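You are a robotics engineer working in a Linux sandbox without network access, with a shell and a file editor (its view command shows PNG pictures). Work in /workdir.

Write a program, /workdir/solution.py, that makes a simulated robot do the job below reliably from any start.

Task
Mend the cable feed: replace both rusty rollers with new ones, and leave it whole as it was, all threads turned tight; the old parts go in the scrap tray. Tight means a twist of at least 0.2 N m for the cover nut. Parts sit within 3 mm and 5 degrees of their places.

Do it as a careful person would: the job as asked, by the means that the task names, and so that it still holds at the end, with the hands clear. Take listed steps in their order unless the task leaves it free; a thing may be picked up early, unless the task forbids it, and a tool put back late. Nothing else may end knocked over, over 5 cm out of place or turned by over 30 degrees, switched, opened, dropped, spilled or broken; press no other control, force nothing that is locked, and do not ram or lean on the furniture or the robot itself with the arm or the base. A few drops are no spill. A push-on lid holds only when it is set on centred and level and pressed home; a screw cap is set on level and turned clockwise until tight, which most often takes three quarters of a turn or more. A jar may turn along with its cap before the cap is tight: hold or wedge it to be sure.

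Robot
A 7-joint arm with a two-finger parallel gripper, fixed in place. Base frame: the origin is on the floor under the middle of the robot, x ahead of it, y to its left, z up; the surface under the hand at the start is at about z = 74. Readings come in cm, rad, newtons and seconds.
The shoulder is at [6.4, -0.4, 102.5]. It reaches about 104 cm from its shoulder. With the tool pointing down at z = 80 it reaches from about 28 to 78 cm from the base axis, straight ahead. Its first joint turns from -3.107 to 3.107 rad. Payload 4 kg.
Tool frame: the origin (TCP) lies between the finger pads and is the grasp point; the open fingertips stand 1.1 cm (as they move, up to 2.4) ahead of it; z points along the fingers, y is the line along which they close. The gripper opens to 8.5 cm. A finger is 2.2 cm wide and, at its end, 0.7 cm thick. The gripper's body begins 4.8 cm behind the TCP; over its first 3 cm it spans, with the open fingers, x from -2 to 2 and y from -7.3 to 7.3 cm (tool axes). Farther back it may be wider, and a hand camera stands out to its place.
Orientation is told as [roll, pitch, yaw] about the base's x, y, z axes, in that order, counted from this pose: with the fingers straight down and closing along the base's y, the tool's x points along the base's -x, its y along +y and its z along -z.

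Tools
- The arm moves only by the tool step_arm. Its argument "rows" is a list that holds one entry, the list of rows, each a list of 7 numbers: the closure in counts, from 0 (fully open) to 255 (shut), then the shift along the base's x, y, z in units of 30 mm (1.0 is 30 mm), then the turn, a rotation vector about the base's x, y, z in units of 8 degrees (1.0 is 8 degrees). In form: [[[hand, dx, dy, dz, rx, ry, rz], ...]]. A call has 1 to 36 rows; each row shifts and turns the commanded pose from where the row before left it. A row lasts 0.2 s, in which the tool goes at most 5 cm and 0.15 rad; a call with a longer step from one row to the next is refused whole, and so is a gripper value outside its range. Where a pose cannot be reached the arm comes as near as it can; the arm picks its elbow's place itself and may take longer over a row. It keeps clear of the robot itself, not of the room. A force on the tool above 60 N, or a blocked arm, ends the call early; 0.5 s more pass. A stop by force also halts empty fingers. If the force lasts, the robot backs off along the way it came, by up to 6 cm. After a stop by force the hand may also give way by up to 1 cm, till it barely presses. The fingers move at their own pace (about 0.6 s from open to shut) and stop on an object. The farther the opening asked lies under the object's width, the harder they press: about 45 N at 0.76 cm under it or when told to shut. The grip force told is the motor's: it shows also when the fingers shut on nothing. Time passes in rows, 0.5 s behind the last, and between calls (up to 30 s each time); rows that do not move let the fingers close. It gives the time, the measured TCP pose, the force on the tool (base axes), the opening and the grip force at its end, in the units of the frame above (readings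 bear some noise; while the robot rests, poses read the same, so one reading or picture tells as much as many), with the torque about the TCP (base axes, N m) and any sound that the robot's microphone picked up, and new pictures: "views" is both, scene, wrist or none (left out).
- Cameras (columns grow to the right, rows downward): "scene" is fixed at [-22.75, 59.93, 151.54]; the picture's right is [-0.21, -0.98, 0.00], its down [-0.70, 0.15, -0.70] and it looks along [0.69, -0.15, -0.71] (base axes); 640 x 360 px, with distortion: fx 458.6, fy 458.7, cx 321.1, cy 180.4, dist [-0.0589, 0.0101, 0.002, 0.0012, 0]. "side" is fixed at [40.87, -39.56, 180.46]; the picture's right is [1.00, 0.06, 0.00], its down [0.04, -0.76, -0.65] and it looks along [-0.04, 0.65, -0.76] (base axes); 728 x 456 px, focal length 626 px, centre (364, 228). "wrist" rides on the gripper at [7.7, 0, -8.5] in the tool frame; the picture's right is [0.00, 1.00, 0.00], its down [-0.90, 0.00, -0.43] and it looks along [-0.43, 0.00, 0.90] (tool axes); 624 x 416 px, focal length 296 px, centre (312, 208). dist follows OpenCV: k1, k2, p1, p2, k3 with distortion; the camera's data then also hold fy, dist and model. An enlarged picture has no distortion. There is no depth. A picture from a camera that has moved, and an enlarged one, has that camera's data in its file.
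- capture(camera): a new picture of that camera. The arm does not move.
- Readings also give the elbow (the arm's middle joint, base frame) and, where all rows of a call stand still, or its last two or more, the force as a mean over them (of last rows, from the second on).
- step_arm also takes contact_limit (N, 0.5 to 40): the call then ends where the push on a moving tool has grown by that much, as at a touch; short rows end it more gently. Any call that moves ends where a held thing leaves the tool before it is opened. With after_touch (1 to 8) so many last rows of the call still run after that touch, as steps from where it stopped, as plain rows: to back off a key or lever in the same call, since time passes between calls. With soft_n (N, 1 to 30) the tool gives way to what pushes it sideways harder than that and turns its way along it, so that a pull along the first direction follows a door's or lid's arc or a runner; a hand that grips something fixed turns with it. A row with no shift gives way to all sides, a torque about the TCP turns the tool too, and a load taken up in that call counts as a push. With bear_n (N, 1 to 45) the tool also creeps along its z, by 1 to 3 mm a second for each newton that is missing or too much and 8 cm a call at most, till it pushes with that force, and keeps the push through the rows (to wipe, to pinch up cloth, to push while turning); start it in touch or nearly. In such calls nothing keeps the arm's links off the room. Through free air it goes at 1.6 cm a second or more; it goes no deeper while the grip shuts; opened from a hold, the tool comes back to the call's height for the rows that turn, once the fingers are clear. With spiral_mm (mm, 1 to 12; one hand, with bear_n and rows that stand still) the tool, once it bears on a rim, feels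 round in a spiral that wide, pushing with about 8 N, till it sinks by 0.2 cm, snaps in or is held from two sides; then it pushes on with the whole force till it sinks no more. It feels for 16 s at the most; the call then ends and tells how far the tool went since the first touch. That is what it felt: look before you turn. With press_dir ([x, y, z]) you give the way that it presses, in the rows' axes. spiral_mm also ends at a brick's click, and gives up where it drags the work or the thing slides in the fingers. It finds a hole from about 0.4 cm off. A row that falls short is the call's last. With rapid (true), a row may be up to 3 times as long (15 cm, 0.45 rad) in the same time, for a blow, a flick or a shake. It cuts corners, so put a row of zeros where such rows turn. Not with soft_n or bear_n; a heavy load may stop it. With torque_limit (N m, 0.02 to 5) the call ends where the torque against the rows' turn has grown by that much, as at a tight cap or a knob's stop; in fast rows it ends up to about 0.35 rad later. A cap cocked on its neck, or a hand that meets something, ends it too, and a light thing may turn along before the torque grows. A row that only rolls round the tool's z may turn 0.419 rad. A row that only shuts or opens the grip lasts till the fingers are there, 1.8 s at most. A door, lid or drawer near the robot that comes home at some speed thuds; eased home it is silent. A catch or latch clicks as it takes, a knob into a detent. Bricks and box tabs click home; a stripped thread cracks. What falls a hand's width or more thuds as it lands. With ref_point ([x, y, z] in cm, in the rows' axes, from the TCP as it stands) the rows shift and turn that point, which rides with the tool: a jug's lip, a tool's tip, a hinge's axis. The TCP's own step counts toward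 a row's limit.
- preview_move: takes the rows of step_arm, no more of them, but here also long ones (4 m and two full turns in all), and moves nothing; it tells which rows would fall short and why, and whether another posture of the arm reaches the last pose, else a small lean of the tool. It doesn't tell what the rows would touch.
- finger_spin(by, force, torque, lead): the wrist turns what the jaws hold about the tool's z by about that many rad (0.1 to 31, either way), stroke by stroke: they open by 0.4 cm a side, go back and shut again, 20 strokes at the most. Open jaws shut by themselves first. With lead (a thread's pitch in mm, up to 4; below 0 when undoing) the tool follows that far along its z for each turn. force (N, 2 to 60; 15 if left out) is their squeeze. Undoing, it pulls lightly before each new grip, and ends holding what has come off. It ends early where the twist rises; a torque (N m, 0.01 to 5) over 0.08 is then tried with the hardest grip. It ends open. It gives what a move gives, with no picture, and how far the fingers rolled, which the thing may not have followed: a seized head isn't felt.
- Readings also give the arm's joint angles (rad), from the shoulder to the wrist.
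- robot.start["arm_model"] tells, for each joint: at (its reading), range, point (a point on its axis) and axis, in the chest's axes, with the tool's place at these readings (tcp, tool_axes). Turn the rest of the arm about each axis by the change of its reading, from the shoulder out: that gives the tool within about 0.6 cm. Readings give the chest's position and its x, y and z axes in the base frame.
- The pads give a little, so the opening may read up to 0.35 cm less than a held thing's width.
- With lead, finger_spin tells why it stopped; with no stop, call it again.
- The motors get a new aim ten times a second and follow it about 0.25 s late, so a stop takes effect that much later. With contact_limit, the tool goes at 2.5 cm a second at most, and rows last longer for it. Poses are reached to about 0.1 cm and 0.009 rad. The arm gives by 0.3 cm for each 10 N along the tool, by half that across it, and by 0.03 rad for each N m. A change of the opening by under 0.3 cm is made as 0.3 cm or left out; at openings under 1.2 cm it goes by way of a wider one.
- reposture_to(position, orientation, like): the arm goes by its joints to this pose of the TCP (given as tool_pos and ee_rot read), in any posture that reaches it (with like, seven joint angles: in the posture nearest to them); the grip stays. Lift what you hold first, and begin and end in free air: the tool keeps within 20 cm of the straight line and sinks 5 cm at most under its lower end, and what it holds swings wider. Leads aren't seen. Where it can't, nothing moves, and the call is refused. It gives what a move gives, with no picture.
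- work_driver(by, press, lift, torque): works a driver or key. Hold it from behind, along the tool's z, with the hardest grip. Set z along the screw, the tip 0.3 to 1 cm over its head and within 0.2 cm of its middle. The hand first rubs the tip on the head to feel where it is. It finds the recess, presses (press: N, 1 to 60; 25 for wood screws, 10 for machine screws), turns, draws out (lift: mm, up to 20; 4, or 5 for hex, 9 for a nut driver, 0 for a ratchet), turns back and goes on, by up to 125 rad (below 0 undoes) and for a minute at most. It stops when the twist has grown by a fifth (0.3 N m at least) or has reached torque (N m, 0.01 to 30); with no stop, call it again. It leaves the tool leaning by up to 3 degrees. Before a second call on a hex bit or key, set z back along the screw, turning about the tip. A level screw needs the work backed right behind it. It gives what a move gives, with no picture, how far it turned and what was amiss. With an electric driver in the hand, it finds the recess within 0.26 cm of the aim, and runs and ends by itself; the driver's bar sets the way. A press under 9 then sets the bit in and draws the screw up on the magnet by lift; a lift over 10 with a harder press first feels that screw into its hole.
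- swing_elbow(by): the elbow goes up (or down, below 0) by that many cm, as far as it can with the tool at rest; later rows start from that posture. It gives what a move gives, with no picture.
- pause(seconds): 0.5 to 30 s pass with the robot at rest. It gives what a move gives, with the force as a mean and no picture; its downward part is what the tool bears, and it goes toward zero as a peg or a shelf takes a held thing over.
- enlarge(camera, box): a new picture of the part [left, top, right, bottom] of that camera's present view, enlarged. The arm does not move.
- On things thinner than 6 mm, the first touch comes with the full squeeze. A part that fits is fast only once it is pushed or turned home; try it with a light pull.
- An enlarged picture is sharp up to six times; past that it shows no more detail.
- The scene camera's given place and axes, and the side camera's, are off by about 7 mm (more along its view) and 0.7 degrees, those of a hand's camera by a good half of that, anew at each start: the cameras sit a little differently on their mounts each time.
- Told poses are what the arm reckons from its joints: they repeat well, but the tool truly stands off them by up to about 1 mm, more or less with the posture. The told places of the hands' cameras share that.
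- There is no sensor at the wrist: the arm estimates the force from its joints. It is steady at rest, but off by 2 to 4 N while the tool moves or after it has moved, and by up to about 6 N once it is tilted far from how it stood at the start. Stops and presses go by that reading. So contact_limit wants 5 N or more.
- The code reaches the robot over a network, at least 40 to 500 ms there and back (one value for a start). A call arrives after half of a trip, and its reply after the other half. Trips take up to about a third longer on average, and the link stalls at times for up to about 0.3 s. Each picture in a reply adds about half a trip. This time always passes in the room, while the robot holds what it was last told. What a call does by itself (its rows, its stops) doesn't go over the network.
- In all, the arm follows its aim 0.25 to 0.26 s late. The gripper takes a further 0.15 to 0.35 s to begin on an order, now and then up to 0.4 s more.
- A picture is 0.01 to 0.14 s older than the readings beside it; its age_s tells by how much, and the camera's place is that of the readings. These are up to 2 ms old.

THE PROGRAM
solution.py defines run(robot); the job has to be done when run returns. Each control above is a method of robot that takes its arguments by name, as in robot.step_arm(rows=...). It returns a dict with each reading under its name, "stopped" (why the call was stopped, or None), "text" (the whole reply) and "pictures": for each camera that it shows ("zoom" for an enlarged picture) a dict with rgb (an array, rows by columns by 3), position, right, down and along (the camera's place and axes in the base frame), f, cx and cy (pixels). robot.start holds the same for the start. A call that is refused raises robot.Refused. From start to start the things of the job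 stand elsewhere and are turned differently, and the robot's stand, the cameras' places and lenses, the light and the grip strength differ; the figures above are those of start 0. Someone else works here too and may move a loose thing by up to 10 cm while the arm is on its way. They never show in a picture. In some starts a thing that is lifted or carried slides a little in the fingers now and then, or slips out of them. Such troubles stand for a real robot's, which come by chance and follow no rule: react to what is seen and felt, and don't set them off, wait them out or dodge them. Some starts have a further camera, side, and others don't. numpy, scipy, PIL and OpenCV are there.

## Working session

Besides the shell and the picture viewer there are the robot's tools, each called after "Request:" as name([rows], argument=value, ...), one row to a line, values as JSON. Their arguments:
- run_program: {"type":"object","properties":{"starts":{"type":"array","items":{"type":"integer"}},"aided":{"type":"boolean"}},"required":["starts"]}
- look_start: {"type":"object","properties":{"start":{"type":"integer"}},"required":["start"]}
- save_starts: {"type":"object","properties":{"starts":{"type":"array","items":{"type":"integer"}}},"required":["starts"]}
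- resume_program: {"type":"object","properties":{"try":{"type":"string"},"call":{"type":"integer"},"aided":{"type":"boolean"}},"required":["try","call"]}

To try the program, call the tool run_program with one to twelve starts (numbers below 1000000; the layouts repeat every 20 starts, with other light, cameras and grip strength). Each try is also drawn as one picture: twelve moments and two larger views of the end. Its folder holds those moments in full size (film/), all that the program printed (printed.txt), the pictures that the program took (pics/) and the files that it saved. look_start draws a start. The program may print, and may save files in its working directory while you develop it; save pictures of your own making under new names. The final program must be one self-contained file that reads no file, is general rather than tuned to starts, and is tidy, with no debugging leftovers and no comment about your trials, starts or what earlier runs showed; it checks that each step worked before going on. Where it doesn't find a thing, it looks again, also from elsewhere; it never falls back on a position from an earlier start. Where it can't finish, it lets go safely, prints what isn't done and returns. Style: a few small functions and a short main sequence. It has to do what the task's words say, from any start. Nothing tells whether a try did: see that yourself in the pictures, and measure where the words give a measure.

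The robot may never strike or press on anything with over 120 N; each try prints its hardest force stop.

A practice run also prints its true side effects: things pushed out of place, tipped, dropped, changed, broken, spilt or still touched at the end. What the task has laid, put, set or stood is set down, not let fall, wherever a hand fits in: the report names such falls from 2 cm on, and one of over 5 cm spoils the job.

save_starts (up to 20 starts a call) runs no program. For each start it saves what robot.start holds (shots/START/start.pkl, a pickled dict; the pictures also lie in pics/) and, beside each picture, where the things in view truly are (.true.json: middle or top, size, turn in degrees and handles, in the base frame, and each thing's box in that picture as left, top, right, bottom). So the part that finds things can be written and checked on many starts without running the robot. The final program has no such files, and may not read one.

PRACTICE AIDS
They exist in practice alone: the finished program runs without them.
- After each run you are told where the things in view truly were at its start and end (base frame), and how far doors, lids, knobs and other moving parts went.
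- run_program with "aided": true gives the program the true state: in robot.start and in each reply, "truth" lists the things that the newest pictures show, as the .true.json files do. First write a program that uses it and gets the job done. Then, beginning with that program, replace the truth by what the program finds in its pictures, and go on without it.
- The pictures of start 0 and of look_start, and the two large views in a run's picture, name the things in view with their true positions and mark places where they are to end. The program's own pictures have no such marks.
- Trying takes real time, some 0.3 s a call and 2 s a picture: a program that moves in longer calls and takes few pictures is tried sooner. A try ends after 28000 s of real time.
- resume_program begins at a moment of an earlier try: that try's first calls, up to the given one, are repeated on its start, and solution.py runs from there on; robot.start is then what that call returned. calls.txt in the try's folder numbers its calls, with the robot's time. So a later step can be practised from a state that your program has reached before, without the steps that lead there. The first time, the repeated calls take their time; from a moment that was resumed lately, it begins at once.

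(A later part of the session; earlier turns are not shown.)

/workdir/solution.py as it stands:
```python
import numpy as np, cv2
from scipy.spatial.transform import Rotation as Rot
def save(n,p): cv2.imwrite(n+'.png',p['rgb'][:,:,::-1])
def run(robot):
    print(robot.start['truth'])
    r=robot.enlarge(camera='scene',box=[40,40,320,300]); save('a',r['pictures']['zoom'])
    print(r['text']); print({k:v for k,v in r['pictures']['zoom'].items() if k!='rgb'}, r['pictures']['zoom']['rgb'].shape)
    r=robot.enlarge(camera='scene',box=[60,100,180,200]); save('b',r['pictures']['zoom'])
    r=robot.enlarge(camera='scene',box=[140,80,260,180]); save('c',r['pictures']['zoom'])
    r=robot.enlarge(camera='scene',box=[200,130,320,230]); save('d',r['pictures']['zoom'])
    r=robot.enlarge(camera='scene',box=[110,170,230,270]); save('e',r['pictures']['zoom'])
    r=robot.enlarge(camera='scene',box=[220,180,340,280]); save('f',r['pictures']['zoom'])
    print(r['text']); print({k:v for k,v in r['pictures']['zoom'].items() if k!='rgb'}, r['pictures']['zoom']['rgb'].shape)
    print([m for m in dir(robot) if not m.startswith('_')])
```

View /workdir/tmp/m.png

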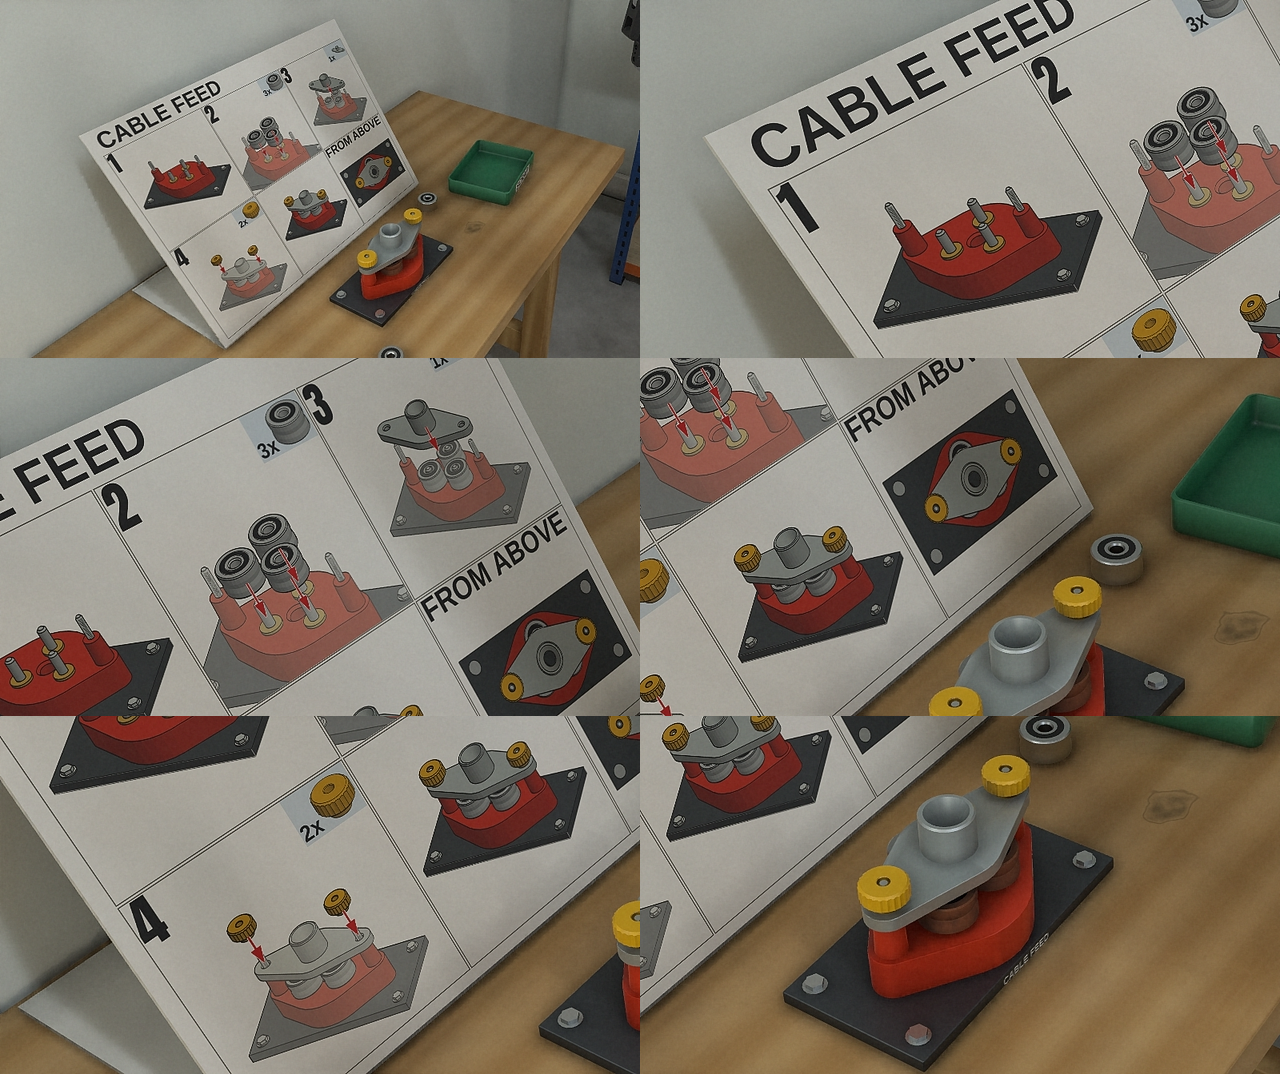

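```bash
cd /workdir; mkdir -p dev; cat > dev/lib.py <<'EOF'
import numpy as np, cv2, pickle
from scipy.spatial.transform import Rotation as Rot
R0=np.diag([-1.,1,-1])
def down(yaw,lean=0.0):
    return Rot.from_euler('z',yaw,degrees=True).as_matrix()@Rot.from_euler('y',lean,degrees=True).as_matrix()@R0
def counts(w): return float(np.clip((8.5-w)/8.5*255,0,255))
class Arm:
    def __init__(s,robot,grip=0):
        s.robot=robot; s.grip=grip; s.n=0; s.upd(robot.start,'start')
    def upd(s,r,tag=''):
        s.r=r
        if 'tool_pos' in r:
            s.pos=np.array(r['tool_pos']); s.R=Rot.from_euler('xyz',r['ee_rot']).as_matrix()@R0
            extra=[l for l in r['text'].split('\n') if l.split(':')[0] not in ('time','tool_pos','ee_rot','force','moment','width','finger_force','joint angles','elbow','chest position','chest axes')]
            print(s.n,tag,'t',r['time'],r['tool_pos'],r['ee_rot'],'F',r['force'],'M',r['moment'],'w',r['width'],r['finger_force'],r['stopped'],extra)
        s.n+=1
        return r
    def rows(s,pos,R,step,turn=0.14):
        d=np.array(pos,float)-s.pos; rv=Rot.from_matrix(R@s.R.T).as_rotvec()
        n=int(max(1,np.ceil(np.linalg.norm(d)/step),np.ceil(np.linalg.norm(rv)/turn)))
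        return [[s.grip,*(d/n/3),*(np.degrees(rv)/n/8)] for _ in range(n)]
    def move(s,pos,R=None,step=4.0,tag='move',**kw):
        R=s.R if R is None else R
        rows=s.rows(pos,R,step)
        for i in range(0,len(rows),36):
            r=s.upd(s.robot.step_arm(rows=[rows[i:i+36]],**kw),tag)
            if r['stopped']: break
        return r
    def hand(s,c,n=1,**kw):
        s.grip=c
        return s.upd(s.robot.step_arm(rows=[[[c,0,0,0,0,0,0]]*n],**kw),'hand %.0f'%c)
    def shot(s,name,box=None,cam='wrist'):
        r=s.robot.capture(camera=cam) if box is None else s.robot.enlarge(camera=cam,box=box)
        p=r['pictures'][cam if box is None else 'zoom']; s.n+=1
        p['tool_pos']=s.pos; p['tool_R']=s.R; p['truth']=r.get('truth'); p['width']=s.r.get('width')
        pickle.dump(p,open(name+'.pkl','wb')); cv2.imwrite(name+'.png',p['rgb'][:,:,::-1])
        return p
def things(r,name): return [np.array(t['centre']) for t in r['truth'] if t['name']==name]
EOF
cat > dev/e1.py <<'EOF'
def run(robot):
    a=Arm(robot)
    c=things(robot.start,'feed cover')[0]; nuts=things(robot.start,'cover nut')
    a.move([c[0]-3,c[1]-3,100],down(45))
    a.shot('v0')
    a.move([c[0],c[1],90],down(45))
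    a.shot('v1')
    a.shot('v1z',[208,139,416,277])
    for k in (60,100,130,150,170,200,230,255):
        a.hand(k)
        if k in (150,255): a.shot('g%d'%k)
    a.hand(140)
    n=nuts[0]
    a.move([n[0],n[1],86])
    a.shot('v2')
    a.move([n[0],n[1],82.8],step=1,contact_limit=8)
    a.shot('v3')
    r=a.upd(robot.finger_spin(by=-20,force=30,lead=-1.0),'spin')
    print(r['text'])
    a.shot('v4')
    print(a.r.get('truth'))
EOF
cat dev/lib.py dev/e1.py > solution.py
```

```text
(no output)
```

Request:
run_program(starts=[8], aided=true)

```text
start 8: the program ran to its end; ended at 83 s after 22 calls; force stops 0; side effects: none; picture: runs/003_start8/film.png
truly, at the start (base frame, cm): feed roller middle [47.1, 33.0, 78.2], turned -45.0 degrees; feed roller middle [30.2, 34.2, 74.8], turned 176.0 degrees; feed roller middle [60.3, 23.6, 74.8], turned -12.0 degrees; feed cover middle [45.6, 31.5, 80.9], turned -45.0 degrees; cover nut middle [41.9, 35.2, 80.9], turned -45.0 degrees; cover nut middle [49.3, 27.8, 80.9], turned -45.0 degrees; rusty roller middle [43.5, 32.0, 78.2], turned -45.0 degrees; rusty roller middle [46.2, 29.4, 78.2], turned -45.0 degrees; scrap top [65.6, 11.2, 74.4], turned -37.0 degrees; scrap tray middle [65.6, 11.2, 75.4], turned -37.0 degrees
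truly, at the end (base frame, cm): feed roller middle [47.1, 33.0, 78.2], turned -45.0 degrees; feed roller middle [30.2, 34.2, 74.8], turned 176.0 degrees; feed roller middle [60.3, 23.6, 74.8], turned -12.0 degrees; feed cover middle [45.6, 31.5, 80.9], turned -45.0 degrees; cover nut middle [41.9, 35.2, 81.2], turned 85.0 degrees; cover nut middle [49.3, 27.8, 80.9], turned -45.0 degrees; rusty roller middle [43.5, 32.0, 78.2], turned -45.0 degrees; rusty roller middle [46.2, 29.4, 78.2], turned -45.0 degrees; scrap top [65.6, 11.2, 74.4], turned -37.0 degrees; leaflet middle [58.6, 45.7, 87.3], turned -46.0 degrees; scrap tray middle [65.6, 11.2, 75.4], turned -37.0 degrees
.06] w 3.89 0.2 None ['mean force: [0.02, 0.29, 0.38]', "joints allow a turn about the tool's z of: [0.873, -6.283]"]
17 move t 17.1 [41.9, 35.2, 86.04] [-0.002, -0.002, 0.786] F [0.7, 0.2, -0.1] M [-0.03, 0.07, -0.12] w 3.89 0.1 None ["joints allow a turn about the tool's z of: [0.873, -6.283]"]
19 move t 19.2 [41.91, 35.19, 82.77] [0.002, 0.0, 0.785] F [0.7, 0.6, -0.2] M [-0.19, -0.21, -0.11] w 3.89 0.2 None ["joints allow a turn about the tool's z of: [0.873, -6.283]"]
21 spin t 82.6 [41.91, 35.15, 83.06] [-0.004, 0.001, -0.084] F [0.8, 0.8, -1.1] M [-0.12, 0.07, -0.26] w 3.6 0.1 None ['mean force: [0.72, 0.74, -1.15]', 'fingers rolled: -14.835', 'strokes: 5']
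time: 82.6
tool_pos: [41.91, 35.15, 83.06]
ee_rot: [-0.004, 0.001, -0.084]
force: [0.8, 0.8, -1.1]
mean force: [0.72, 0.74, -1.15]
moment: [-0.12, 0.07, -0.26]
width: 3.6
finger_force: 0.1
joint angles: [0.424, 0.782, -0.586, 1.588, 0.508, 0.932, 1.871]
elbow: [33.0, 11.5, 132.61]
chest position: [-0.0, 0.0, 102.47]
chest axes: [[1.0, 0.0, 0.0], [0.0, 1.0, 0.0], [0.0, 0.0, 1.0]]
fingers rolled: -14.835
strokes: 5
[{'name': 'feed roller', 'centre': [47.1, 33.0, 78.2], 'size': [3.2, 3.2, 1.7], 'yaw': -45.0, 'tilt': 0, 'foot_top_z': [77.4, 79.1]}, {'name': 'feed roller', 'centre': [30.2, 34.2, 74.8], 'size': [3.2, 3.2, 1.7], 'yaw': 176.0, 'tilt': 0, 'foot_top_z': [74.0, 75.7]}, {'name': 'feed roller', 'centre': [60.3, 23.6, 74.8], 'size': [3.2, 3.2, 1.7], 'yaw': -12.0, 'tilt': 0, 'foot_top_z': [74.0, 75.7]}, {'name': 'feed cover', 'centre': [45.6, 31.5, 80.9], 'size': [12.8, 5.6, 3.0], 'yaw': -45.0, 'tilt': 0, 'foot_top_z': [79.4, 82.4]}, {'name': 'cover nut', 'centre': [41.9, 35.2, 81.2], 'size': [2.5, 2.5, 1.5], 'yaw': 85.0, 'tilt': 0, 'foot_top_z': [80.4, 81.9]}, {'name': 'cover nut', 'centre': [49.3, 27.8, 80.9], 'size': [2.5, 2.5, 1.5], 'yaw': -45.0, 'tilt': 0, 'foot_top_z': [80.2, 81.7]}, {'name': 'rusty roller', 'centre': [43.5, 32.0, 78.2], 'size': [3.2, 3.2, 1.7], 'yaw': -45.0, 'tilt': 0, 'foot_top_z': [77.4, 79.1]}, {'name': 'rusty roller', 'centre': [46.2, 29.4, 78.2], 'size': [3.2, 3.2, 1.7], 'yaw': -45.0, 'tilt': 0, 'foot_top_z': [77.4, 79.1]}, {'name': 'scrap', 'top': [65.6, 11.2, 74.4], 'size': [13.4, 10.4], 'yaw': -37.0}, {'name': 'leaflet', 'centre': [58.6, 45.7, 87.3], 'size': [42.0, 19.3, 26.5], 'yaw': -46.0, 'tilt': 0, 'foot_top_z': [74.0, 100.5]}, {'name': 'scrap tray', 'centre': [65.6, 11.2, 75.4], 'size': [14.0, 11.0, 2.8], 'yaw': -37.0, 'tilt': 0, 'foot_top_z':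 [74.0, 76.8]}]
```

```bash
cd /workdir; cut -c1-230 runs/003_start8/printed.txt | head -20; cat runs/003_start8/calls.txt | cut -c1-150; cat > dev/mont.py <<'EOF'
import sys,cv2,numpy as np
d=sys.argv[1]; cols=int(sys.argv[2]); names=sys.argv[3:]
ims=[]
for n in names:
    im=cv2.imread(f'{d}/{n}.png' if not n.endswith('.png') else n if n.startswith('/') or d=='.' else f'{d}/{n}')
    im=cv2.resize(im,(624,416)); cv2.putText(im,n[-24:],(4,16),0,0.5,(0,255,255),1); ims.append(im)
while len(ims)%cols: ims.append(np.zeros_like(ims[0]))
cv2.imwrite('/workdir/tmp/m.png',np.vstack([np.hstack(ims[i:i+cols]) for i in range(0,len(ims),cols)]))
EOF
python3 dev/mont.py runs/003_start8 2 v0 v1 v1z g255 v2 v3
```

```text
0 start t 0.0 [48.03, -7.28, 101.99] [0.0, -0.002, 0.0] F [0.0, 0.0, 0.0] M [0.0, 0.0, 0.0] w 8.52 0.1 None []
1 move t 2.6 [42.6, 28.53, 99.99] [-0.002, 0.002, 0.787] F [0.1, 0.5, -0.4] M [-0.17, -0.05, -0.16] w 8.52 0.1 None ["joints allow a turn about the tool's z of: [1.047, -6.109]"]
3 move t 4.2 [45.64, 31.43, 89.96] [0.002, 0.0, 0.785] F [0.2, 0.8, -0.1] M [-0.25, -0.01, -0.05] w 8.52 0.0 None ["joints allow a turn about the tool's z of: [0.873, -6.283]"]
6 hand 60 t 6.0 [45.64, 31.45, 89.99] [0.002, -0.001, 0.785] F [0.2, 0.4, 0.6] M [-0.19, -0.02, -0.06] w 6.53 0.1 None ['mean force: [0.07, 0.41, 0.5]', "joints allow a turn about the tool's z of: [0.873, -6.283]"]
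7 hand 100 t 7.2 [45.64, 31.45, 89.99] [0.002, -0.001, 0.785] F [0.1, 0.4, 0.4] M [-0.2, -0.02, -0.06] w 5.21 0.0 None ['mean force: [0.07, 0.4, 0.49]', "joints allow a turn about the tool's z of: [0.873, -6.283]"]
8 hand 130 t 8.4 [45.64, 31.45, 89.99] [0.002, -0.001, 0.785] F [0.1, 0.3, 0.4] M [-0.19, -0.02, -0.05] w 4.2 0.0 None ['mean force: [0.09, 0.41, 0.48]', "joints allow a turn about the tool's z of: [0.873, -6.283]"]
9 hand 150 t 9.7 [45.64, 31.45, 89.99] [0.002, -0.001, 0.785] F [0.1, 0.4, 0.5] M [-0.2, -0.03, -0.06] w 3.53 0.1 None ['mean force: [0.06, 0.4, 0.47]', "joints allow a turn about the tool's z of: [0.873, -6.283]"]
11 hand 170 t 11.1 [45.64, 31.45, 89.99] [0.002, -0.001, 0.785] F [0.1, 0.4, 0.4] M [-0.19, -0.03, -0.05] w 2.81 0.1 None ['mean force: [0.06, 0.37, 0.46]', "joints allow a turn about the tool's z of: [0.873, -6.283]"]
12 hand 200 t 12.3 [45.64, 31.45, 89.99] [0.002, -0.001, 0.785] F [0.1, 0.4, 0.4] M [-0.19, -0.02, -0.06] w 1.8 0.1 None ['mean force: [0.06, 0.34, 0.43]', "joints allow a turn about the tool's z of: [0.873, -6.283]"]
13 hand 230 t 13.5 [45.64, 31.45, 89.99] [0.002, -0.001, 0.785] F [0.1, 0.3, 0.3] M [-0.19, -0.03, -0.06] w 0.84 0.1 None ['mean force: [0.03, 0.31, 0.4]', "joints allow a turn about the tool's z of: [0.873, -6.283]"]
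14 hand 255 t 14.5 [45.64, 31.45, 89.99] [0.002, -0.001, 0.785] F [0.2, 0.4, 0.4] M [-0.19, -0.01, -0.06] w 0.0 38.4 None ['mean force: [0.03, 0.32, 0.37]', "joints allow a turn about the tool's z of: [0.873, -6.283]"]
16 hand 140 t 16.1 [45.64, 31.45, 89.99] [0.002, -0.001, 0.785] F [0.0, 0.3, 0.4] M [-0.18, -0.03, -0.06] w 3.89 0.2 None ['mean force: [0.02, 0.29, 0.38]', "joints allow a turn about the tool's z of: [0.873, -6.283]"]
17 move t 17.1 [41.9, 35.2, 86.04] [-0.002, -0.002, 0.786] F [0.7, 0.2, -0.1] M [-0.03, 0.07, -0.12] w 3.89 0.1 None ["joints allow a turn about the tool's z of: [0.873, -6.283]"]
19 move t 19.2 [41.91, 35.19, 82.77] [0.002, 0.0, 0.785] F [0.7, 0.6, -0.2] M [-0.19, -0.21, -0.11] w 3.89 0.2 None ["joints allow a turn about the tool's z of: [0.873, -6.283]"]
21 spin t 82.6 [41.91, 35.15, 83.06] [-0.004, 0.001, -0.084] F [0.8, 0.8, -1.1] M [-0.12, 0.07, -0.26] w 3.6 0.1 None ['mean force: [0.72, 0.74, -1.15]', 'fingers rolled: -14.835', 'strokes: 5']
time: 82.6
tool_pos: [41.91, 35.15, 83.06]
ee_rot: [-0.004, 0.001, -0.084]
force: [0.8, 0.8, -1.1]
mean force: [0.72, 0.74, -1.15]
1 2.6 s step_arm
2 2.7 s capture
3 4.2 s step_arm
4 4.3 s capture
5 4.5 s enlarge
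6 6.0 s step_arm
7 7.2 s step_arm
8 8.4 s step_arm
9 9.7 s step_arm
10 9.8 s capture
11 11.1 s step_arm
12 12.3 s step_arm
13 13.5 s step_arm
14 14.5 s step_arm
15 14.6 s capture
16 16.1 s step_arm
17 17.1 s step_arm
18 17.3 s capture
19 19.2 s step_arm
20 19.4 s capture
21 82.6 s finger_spin
22 82.7 s capture
```

View /workdir/tmp/m.png

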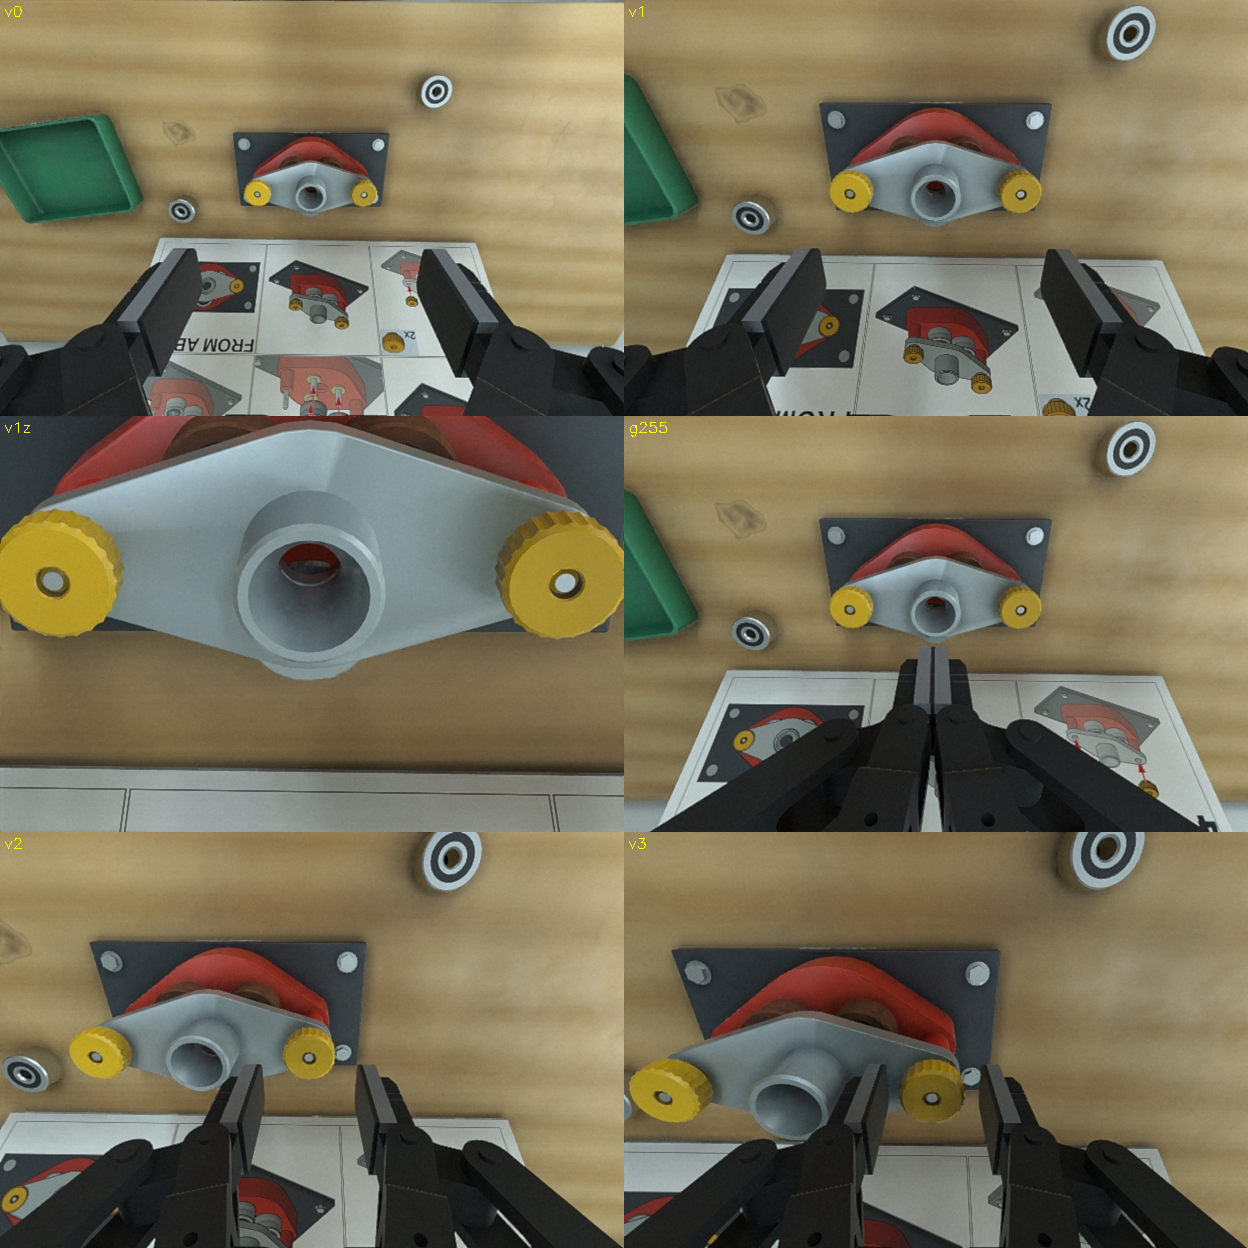

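```bash
cd /workdir; cat > dev/e2.py <<'EOF'
import time
def run(robot):
    a=Arm(robot,grip=148)
    for i in range(8):
        t=time.time()
        r=a.upd(robot.finger_spin(by=-31,force=30,lead=-1.0),'spin')
        p=a.shot('s%d'%i)
        print(time.time()-t,[(t['centre'],t['yaw']) for t in p['truth'] if t['name']=='cover nut'], r['joint angles'])
        if r['finger_force']>2: break
    print(r['text'])
EOF
cat dev/lib.py dev/e2.py > solution.py
```

```text
(no output)
```

Request:
resume_program(try="003_start8", call=22, aided=true)

```text
start 8: the program ran to its end; ended at 206 s after 4 calls; force stops 0; side effects: cf nut0 is still touched; picture: runs/004_start8/film.png
truly, at the start (base frame, cm): feed roller middle [47.1, 33.0, 78.2], turned -45.0 degrees; feed roller middle [30.2, 34.2, 74.8], turned 176.0 degrees; feed roller middle [60.3, 23.6, 74.8], turned -12.0 degrees; feed cover middle [45.6, 31.5, 80.9], turned -45.0 degrees; cover nut middle [41.9, 35.2, 80.9], turned -45.0 degrees; cover nut middle [49.3, 27.8, 80.9], turned -45.0 degrees; rusty roller middle [43.5, 32.0, 78.2], turned -45.0 degrees; rusty roller middle [46.2, 29.4, 78.2], turned -45.0 degrees; scrap top [65.6, 11.2, 74.4], turned -37.0 degrees; scrap tray middle [65.6, 11.2, 75.4], turned -37.0 degrees
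truly, at the end (base frame, cm): feed roller middle [47.1, 33.0, 78.2], turned -45.0 degrees; feed roller middle [30.2, 34.2, 74.8], turned 176.0 degrees; feed roller middle [60.3, 23.6, 74.8], turned -12.0 degrees; feed cover middle [45.6, 31.5, 80.9], turned -45.0 degrees; cover nut middle [42.0, 35.2, 82.0], turned -27.0 degrees; cover nut middle [49.3, 27.8, 80.9], turned -45.0 degrees; rusty roller middle [43.5, 32.0, 78.2], turned -45.0 degrees; rusty roller middle [46.2, 29.4, 78.2], turned -45.0 degrees; scrap top [65.6, 11.2, 74.4], turned -37.0 degrees; leaflet middle [58.6, 45.7, 87.3], turned -46.0 degrees; scrap tray middle [65.6, 11.2, 75.4], turned -37.0 degrees
0 start t 82.7 [41.92, 35.16, 83.07] [-0.004, 0.002, -0.084] F [0.6, 0.8, -1.0] M [-0.11, 0.03, -0.25] w 3.6 0.0 None ['taken']
1 spin t 154.6 [41.89, 35.15, 83.28] [-0.012, -0.007, 1.133] F [-0.3, 1.9, -0.6] M [-0.45, -0.18, -0.31] w 3.6 0.2 None ['mean force: [-0.32, 1.93, -0.59]', 'fingers rolled: -13.788', 'strokes: 5']
73.89101767539978 [([41.9, 35.2, 81.4], 154.0), ([49.3, 27.8, 80.9], -45.0)] [0.246, 0.916, -0.965, 1.597, 0.845, 1.08, 2.827]
3 spin t 205.9 [41.96, 35.21, 83.88] [0.003, -0.007, 1.136] F [0.8, 0.2, -0.9] M [-0.02, -0.02, -0.17] w 2.47 53.7 it has come off its thread and is still held ['fingers rolled: -9.425', 'strokes: 4', 'stopped: it has come off its thread and is still held']
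54.121609926223755 [([42.0, 35.2, 82.0], -27.0), ([49.3, 27.8, 80.9], -45.0)] [0.227, 0.929, -1.004, 1.58, 0.846, 1.112, 2.84]
time: 205.9
tool_pos: [41.96, 35.21, 83.88]
ee_rot: [0.003, -0.007, 1.136]
force: [0.8, 0.2, -0.9]
moment: [-0.02, -0.02, -0.17]
width: 2.47
finger_force: 53.7
joint angles: [0.227, 0.929, -1.004, 1.58, 0.846, 1.112, 2.84]
elbow: [38.69, 6.71, 128.09]
chest position: [-0.0, 0.0, 102.47]
chest axes: [[1.0, 0.0, 0.0], [0.0, 1.0, 0.0], [0.0, 0.0, 1.0]]
fingers rolled: -9.425
strokes: 4
stopped: it has come off its thread and is still held
```

View /workdir/runs/003_start8/film.png

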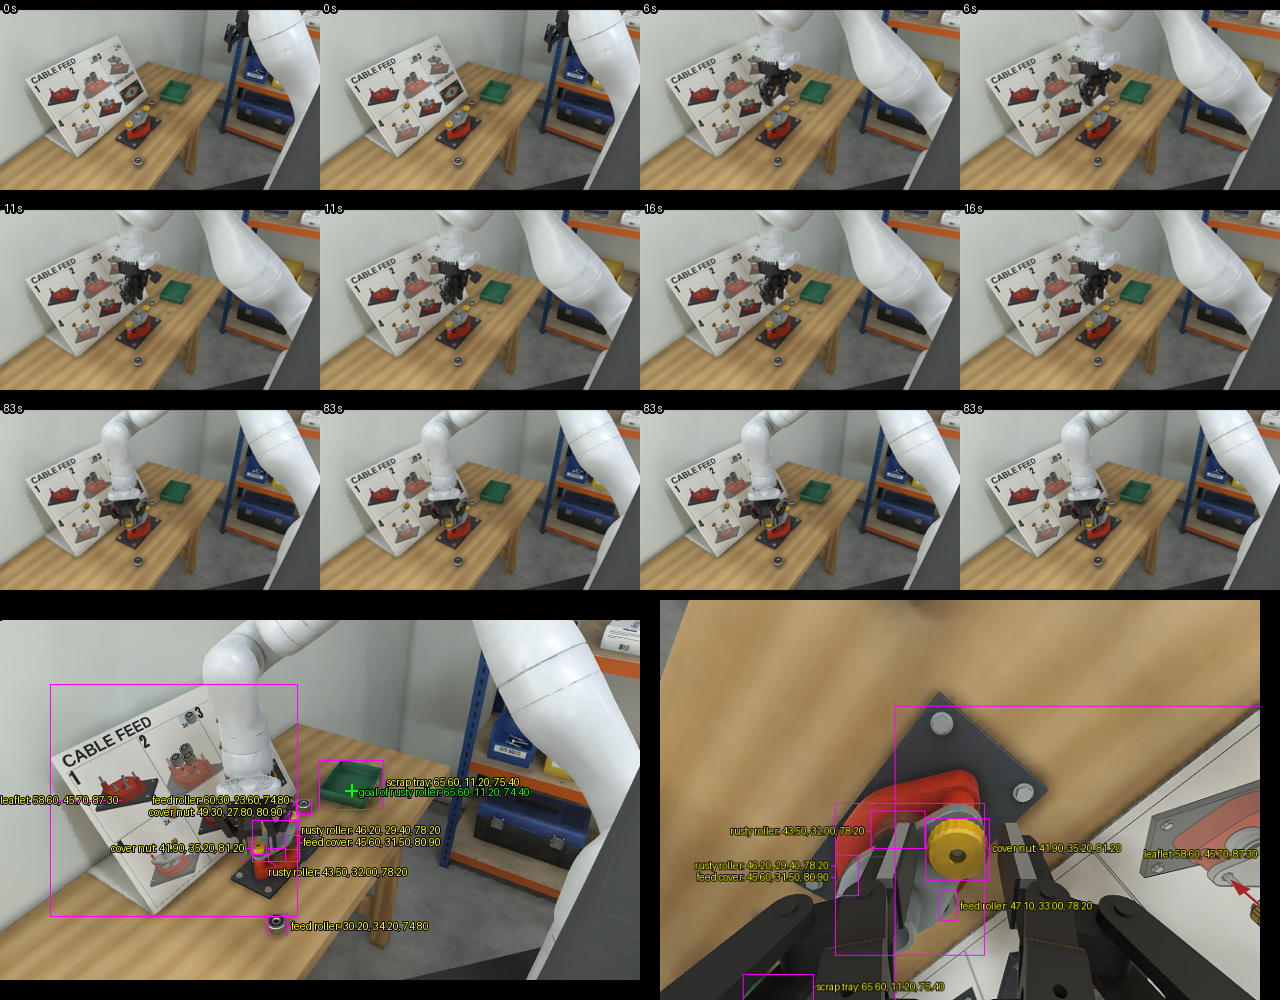

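```bash
cd /workdir; cat > dev/e3.py <<'EOF'
def run(robot):
    a=Arm(robot,grip=255)
    c=np.array([45.6,31.5]); u=np.array([1,-1])/2**.5; v=np.array([1,1])/2**.5
    P=lambda x,y,z: np.array([*(c+x*u+y*v),z])
    a.move(a.pos+[0,0,3],step=0.7)
    a.shot('n_held'); a.shot('n_heldz',[234,210,390,314])
    a.move(P(-5.2,0,92),down(-45))
    a.shot('n_up')
    a.move(P(-14,0,86),down(-45))
    a.move(P(-14,0,78),step=2)
    a.move(P(-14,0,75.5),step=0.2,contact_limit=6)
    a.hand(140)
    a.shot('n_down')
    a.move(P(-14,0,86))
    a.shot('n_down2')
    a.move(P(5.2,0,90),down(-135))
    a.shot('n2_a')
    a.move(P(5.2,0,82.8),step=1.5)
    a.shot('n2_b')
    for i in range(5):
        r=a.upd(robot.finger_spin(by=-31,force=30,lead=-1.0),'spin')
        print(r['joint angles'])
        if r['finger_force']>2: break
    a.grip=255
    a.move(a.pos+[0,0,3],step=0.7)
    a.shot('n2_held')
    a.move(P(5.2,0,92),down(-45))
    a.move(P(6,-10,86),down(-45))
    a.move(P(6,-10,78),step=2)
    a.move(P(6,-10,75.5),step=0.2,contact_limit=6)
    a.hand(140)
    a.move(P(6,-10,90))
    a.move(P(0,0,90),down(-135))
    a.shot('c_a')
    a.move(P(0,0,82.8),step=1.5)
    a.shot('c_b')
    a.hand(255)
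    a.shot('c_c')
    a.move(P(0,0,86),step=0.5)
    a.shot('c_d')
    a.move(P(0,0,92),step=1.5)
    a.shot('c_e')
EOF
cat dev/lib.py dev/e3.py > solution.py
```

```text
(no output)
```

Request:
resume_program(try="004_start8", call=26, aided=true)

```text
start 8: the program ran to its end; ended at 448 s after 37 calls; force stops 0; side effects: cf cover is still touched; picture: runs/005_start8/film.png
truly, at the start (base frame, cm): feed roller middle [47.1, 33.0, 78.2], turned -45.0 degrees; feed roller middle [30.2, 34.2, 74.8], turned 176.0 degrees; feed roller middle [60.3, 23.6, 74.8], turned -12.0 degrees; feed cover middle [45.6, 31.5, 80.9], turned -45.0 degrees; cover nut middle [41.9, 35.2, 80.9], turned -45.0 degrees; cover nut middle [49.3, 27.8, 80.9], turned -45.0 degrees; rusty roller middle [43.5, 32.0, 78.2], turned -45.0 degrees; rusty roller middle [46.2, 29.4, 78.2], turned -45.0 degrees; scrap top [65.6, 11.2, 74.4], turned -37.0 degrees; scrap tray middle [65.6, 11.2, 75.4], turned -37.0 degrees
truly, at the end (base frame, cm): feed roller middle [47.1, 33.0, 78.2], turned -45.0 degrees; feed roller middle [30.2, 34.2, 74.8], turned 176.0 degrees; feed roller middle [60.3, 23.6, 74.8], turned -12.0 degrees; feed cover middle [45.7, 31.5, 90.1], turned -45.0 degrees; cover nut middle [35.7, 41.5, 74.7], turned -138.0 degrees; cover nut middle [42.7, 20.2, 74.7], turned -138.0 degrees; rusty roller middle [43.5, 32.0, 78.2], turned -45.0 degrees; rusty roller middle [46.2, 29.4, 78.2], turned -45.0 degrees; scrap top [65.6, 11.2, 74.4], turned -37.0 degrees; leaflet middle [58.6, 45.7, 87.3], turned -46.0 degrees; scrap tray middle [65.6, 11.2, 75.4], turned -37.0 degrees
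0.005, 0.958] F [0.8, 1.2, -1.9] M [-0.15, 0.12, -0.15] w 2.47 53.7 None ["joints allow a turn about the tool's z of: [6.283, -0.349]"]
22 move t 429.8 [49.32, 27.79, 92.02] [0.005, -0.002, -0.782] F [1.2, 1.1, -0.9] M [-0.08, 0.02, -0.12] w 2.47 53.8 None ["joints allow a turn about the tool's z of: [5.585, -2.094]"]
23 move t 431.0 [42.77, 20.19, 86.08] [0.0, 0.004, -0.78] F [0.4, 2.2, -1.8] M [-0.48, -0.09, -0.24] w 2.47 54.0 None ["joints allow a turn about the tool's z of: [5.934, -2.269]"]
24 move t 432.6 [42.76, 20.22, 77.86] [-0.004, 0.004, -0.78] F [1.0, 1.2, -0.2] M [-0.2, 0.05, -0.16] w 2.47 53.8 None ["joints allow a turn about the tool's z of: [5.934, -2.269]"]
25 move t 435.2 [42.76, 20.16, 76.65] [-0.004, 0.004, -0.78] F [0.6, 1.7, 0.3] M [-0.17, 0.1, -0.08] w 2.47 52.9 stopped in row 10: the force on the tool changed by as much as was asked; the commanded pose now lies on the row's line, as far along as the tool got ["joints allow a turn about the tool's z of: [5.934, -2.269]", "stopped in row 10: the force on the tool changed by as much as was asked; the commanded pose now lies on the row's line, as far along as the tool got"]
26 hand 140 t 436.4 [42.75, 20.16, 76.65] [-0.004, 0.004, -0.78] F [0.8, 1.7, -0.3] M [-0.16, 0.09, -0.08] w 3.79 0.0 None ['mean force: [0.75, 1.7, -0.15]', "joints allow a turn about the tool's z of: [5.934, -2.269]"]
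27 move t 437.8 [42.76, 20.28, 90.04] [0.0, 0.002, -0.78] F [1.1, 1.7, -1.5] M [-0.21, 0.09, -0.01] w 3.79 0.0 None ["joints allow a turn about the tool's z of: [5.934, -2.269]"]
28 move t 440.8 [45.73, 31.4, 90.02] [-0.004, 0.0, -2.363] F [0.0, 0.7, -1.9] M [-0.32, -0.03, -0.07] w 3.79 0.0 None ["joints allow a turn about the tool's z of: [4.014, -3.84]"]
30 move t 442.6 [45.5, 31.47, 82.69] [-0.004, -0.002, -2.362] F [1.8, 1.6, -1.6] M [-0.31, 0.23, -0.08] w 3.79 0.0 None ["joints allow a turn about the tool's z of: [4.014, -3.84]"]
32 hand 255 t 444.2 [45.54, 31.49, 82.77] [-0.002, 0.0, -2.362] F [2.1, 1.5, -1.6] M [-0.29, 0.2, -0.06] w 3.0 53.4 None ['mean force: [1.96, 1.38, -1.48]', "joints allow a turn about the tool's z of: [4.014, -3.84]"]
34 move t 446.4 [45.57, 31.54, 86.0] [-0.004, 0.0, -2.362] F [0.2, 1.7, -2.6] M [-0.39, 0.03, -0.24] w 3.0 53.3 None ["joints allow a turn about the tool's z of: [4.014, -3.84]"]
36 move t 448.2 [45.64, 31.45, 92.01] [-0.004, 0.0, -2.362] F [1.3, 1.3, -2.7] M [-0.25, 0.18, -0.19] w 3.0 54.1 None ["joints allow a turn about the tool's z of: [4.014, -3.84]"]
```

```bash
cd /workdir; cut -c1-200 runs/005_start8/printed.txt | head -18; python3 dev/mont.py runs/005_start8 3 n_held n_heldz n_up n_down n_down2 n2_a c_a c_c c_e
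```

```text
0 start t 206.0 [41.97, 35.22, 83.88] [0.005, -0.007, 1.136] F [0.8, 0.1, -0.8] M [-0.02, -0.01, -0.16] w 2.47 53.6 None ['taken']
1 move t 207.7 [41.98, 35.16, 86.95] [0.003, -0.007, 1.134] F [0.9, -0.1, -0.4] M [-0.14, -0.12, -0.26] w 2.47 53.8 None ["joints allow a turn about the tool's z of: [6.283, -0.349]"]
4 move t 211.6 [42.0, 35.26, 91.97] [0.005, -0.002, -0.782] F [0.8, 1.1, -1.6] M [-0.38, -0.05, -0.08] w 2.47 54.1 None ["joints allow a turn about the tool's z of: [5.411, -2.269]"]
6 move t 213.0 [35.61, 41.35, 85.97] [0.0, 0.0, -0.785] F [0.8, 0.6, -0.4] M [-0.29, 0.09, 0.01] w 2.47 53.7 None ["joints allow a turn about the tool's z of: [5.236, -2.443]"]
7 move t 214.4 [35.71, 41.44, 78.12] [0.0, 0.002, -0.784] F [0.7, -0.1, -1.2] M [-0.05, -0.01, -0.38] w 2.47 53.6 None ["joints allow a turn about the tool's z of: [5.236, -2.443]"]
8 move t 217.0 [35.72, 41.41, 76.6] [0.0, 0.002, -0.785] F [0.9, 0.3, 0.7] M [-0.1, 0.07, -0.23] w 2.47 53.2 stopped in row 10: the force on the tool changed by as much as was asked; the commanded pos
9 hand 140 t 218.2 [35.72, 41.41, 76.59] [0.0, 0.002, -0.785] F [1.0, 0.3, 0.3] M [-0.11, 0.08, -0.24] w 3.79 0.0 None ['mean force: [0.99, 0.3, 0.38]', "joints allow a turn about the tool's z of: [5.
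11 move t 219.8 [35.7, 41.45, 86.07] [0.0, 0.002, -0.785] F [-0.3, 1.2, -1.1] M [-0.26, -0.14, -0.05] w 3.79 0.2 None ["joints allow a turn about the tool's z of: [5.236, -2.443]"]
13 move t 223.0 [49.27, 27.71, 89.92] [-0.007, -0.003, -2.358] F [-0.6, 0.6, -0.5] M [-0.22, -0.1, -0.15] w 3.79 0.0 None ["joints allow a turn about the tool's z of: [4.014, -3.665]"]
15 move t 224.8 [49.26, 27.88, 82.86] [-0.005, -0.003, -2.354] F [-0.3, -0.3, -1.0] M [-0.1, -0.25, -0.09] w 3.79 0.0 None ["joints allow a turn about the tool's z of: [4.014, -3.665]"]
17 spin t 302.9 [49.21, 27.75, 83.11] [-0.002, 0.009, 0.962] F [0.0, 1.9, -0.2] M [-0.4, -0.04, -0.24] w 3.72 0.1 None ['mean force: [0.0, 1.89, -0.24]', 'fingers rolled: -15.882', 'strokes: 6']
[0.058, 0.949, -0.969, 1.532, 0.841, 1.126, 2.889]
18 spin t 372.8 [49.28, 27.83, 83.22] [-0.003, 0.002, 0.958] F [1.0, 0.1, -2.0] M [-0.12, -0.05, -0.12] w 3.6 0.1 None ['mean force: [1.0, 0.05, -2.03]', 'fingers rolled: -12.566', 'strokes: 5']
[0.059, 0.941, -0.962, 1.538, 0.836, 1.115, 2.885]
19 spin t 424.6 [49.3, 27.78, 83.97] [-0.002, -0.005, 0.958] F [0.6, 1.3, -1.1] M [-0.23, 0.04, -0.13] w 2.47 53.5 it has come off its thread and is still held ['fingers rolled: -9.425', 'strokes: 4',
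[0.049, 0.93, -0.972, 1.538, 0.827, 1.121, 2.892]
20 move t 426.2 [49.33, 27.82, 86.97] [-0.002, -0.005, 0.958] F [0.8, 1.2, -1.9] M [-0.15, 0.12, -0.15] w 2.47 53.7 None ["joints allow a turn about the tool's z of: [6.283, -0.349]"]
22 move t 429.8 [49.32, 27.79, 92.02] [0.005, -0.002, -0.782] F [1.2, 1.1, -0.9] M [-0.08, 0.02, -0.12] w 2.47 53.8 None ["joints allow a turn about the tool's z of: [5.585, -2.094]"]
```

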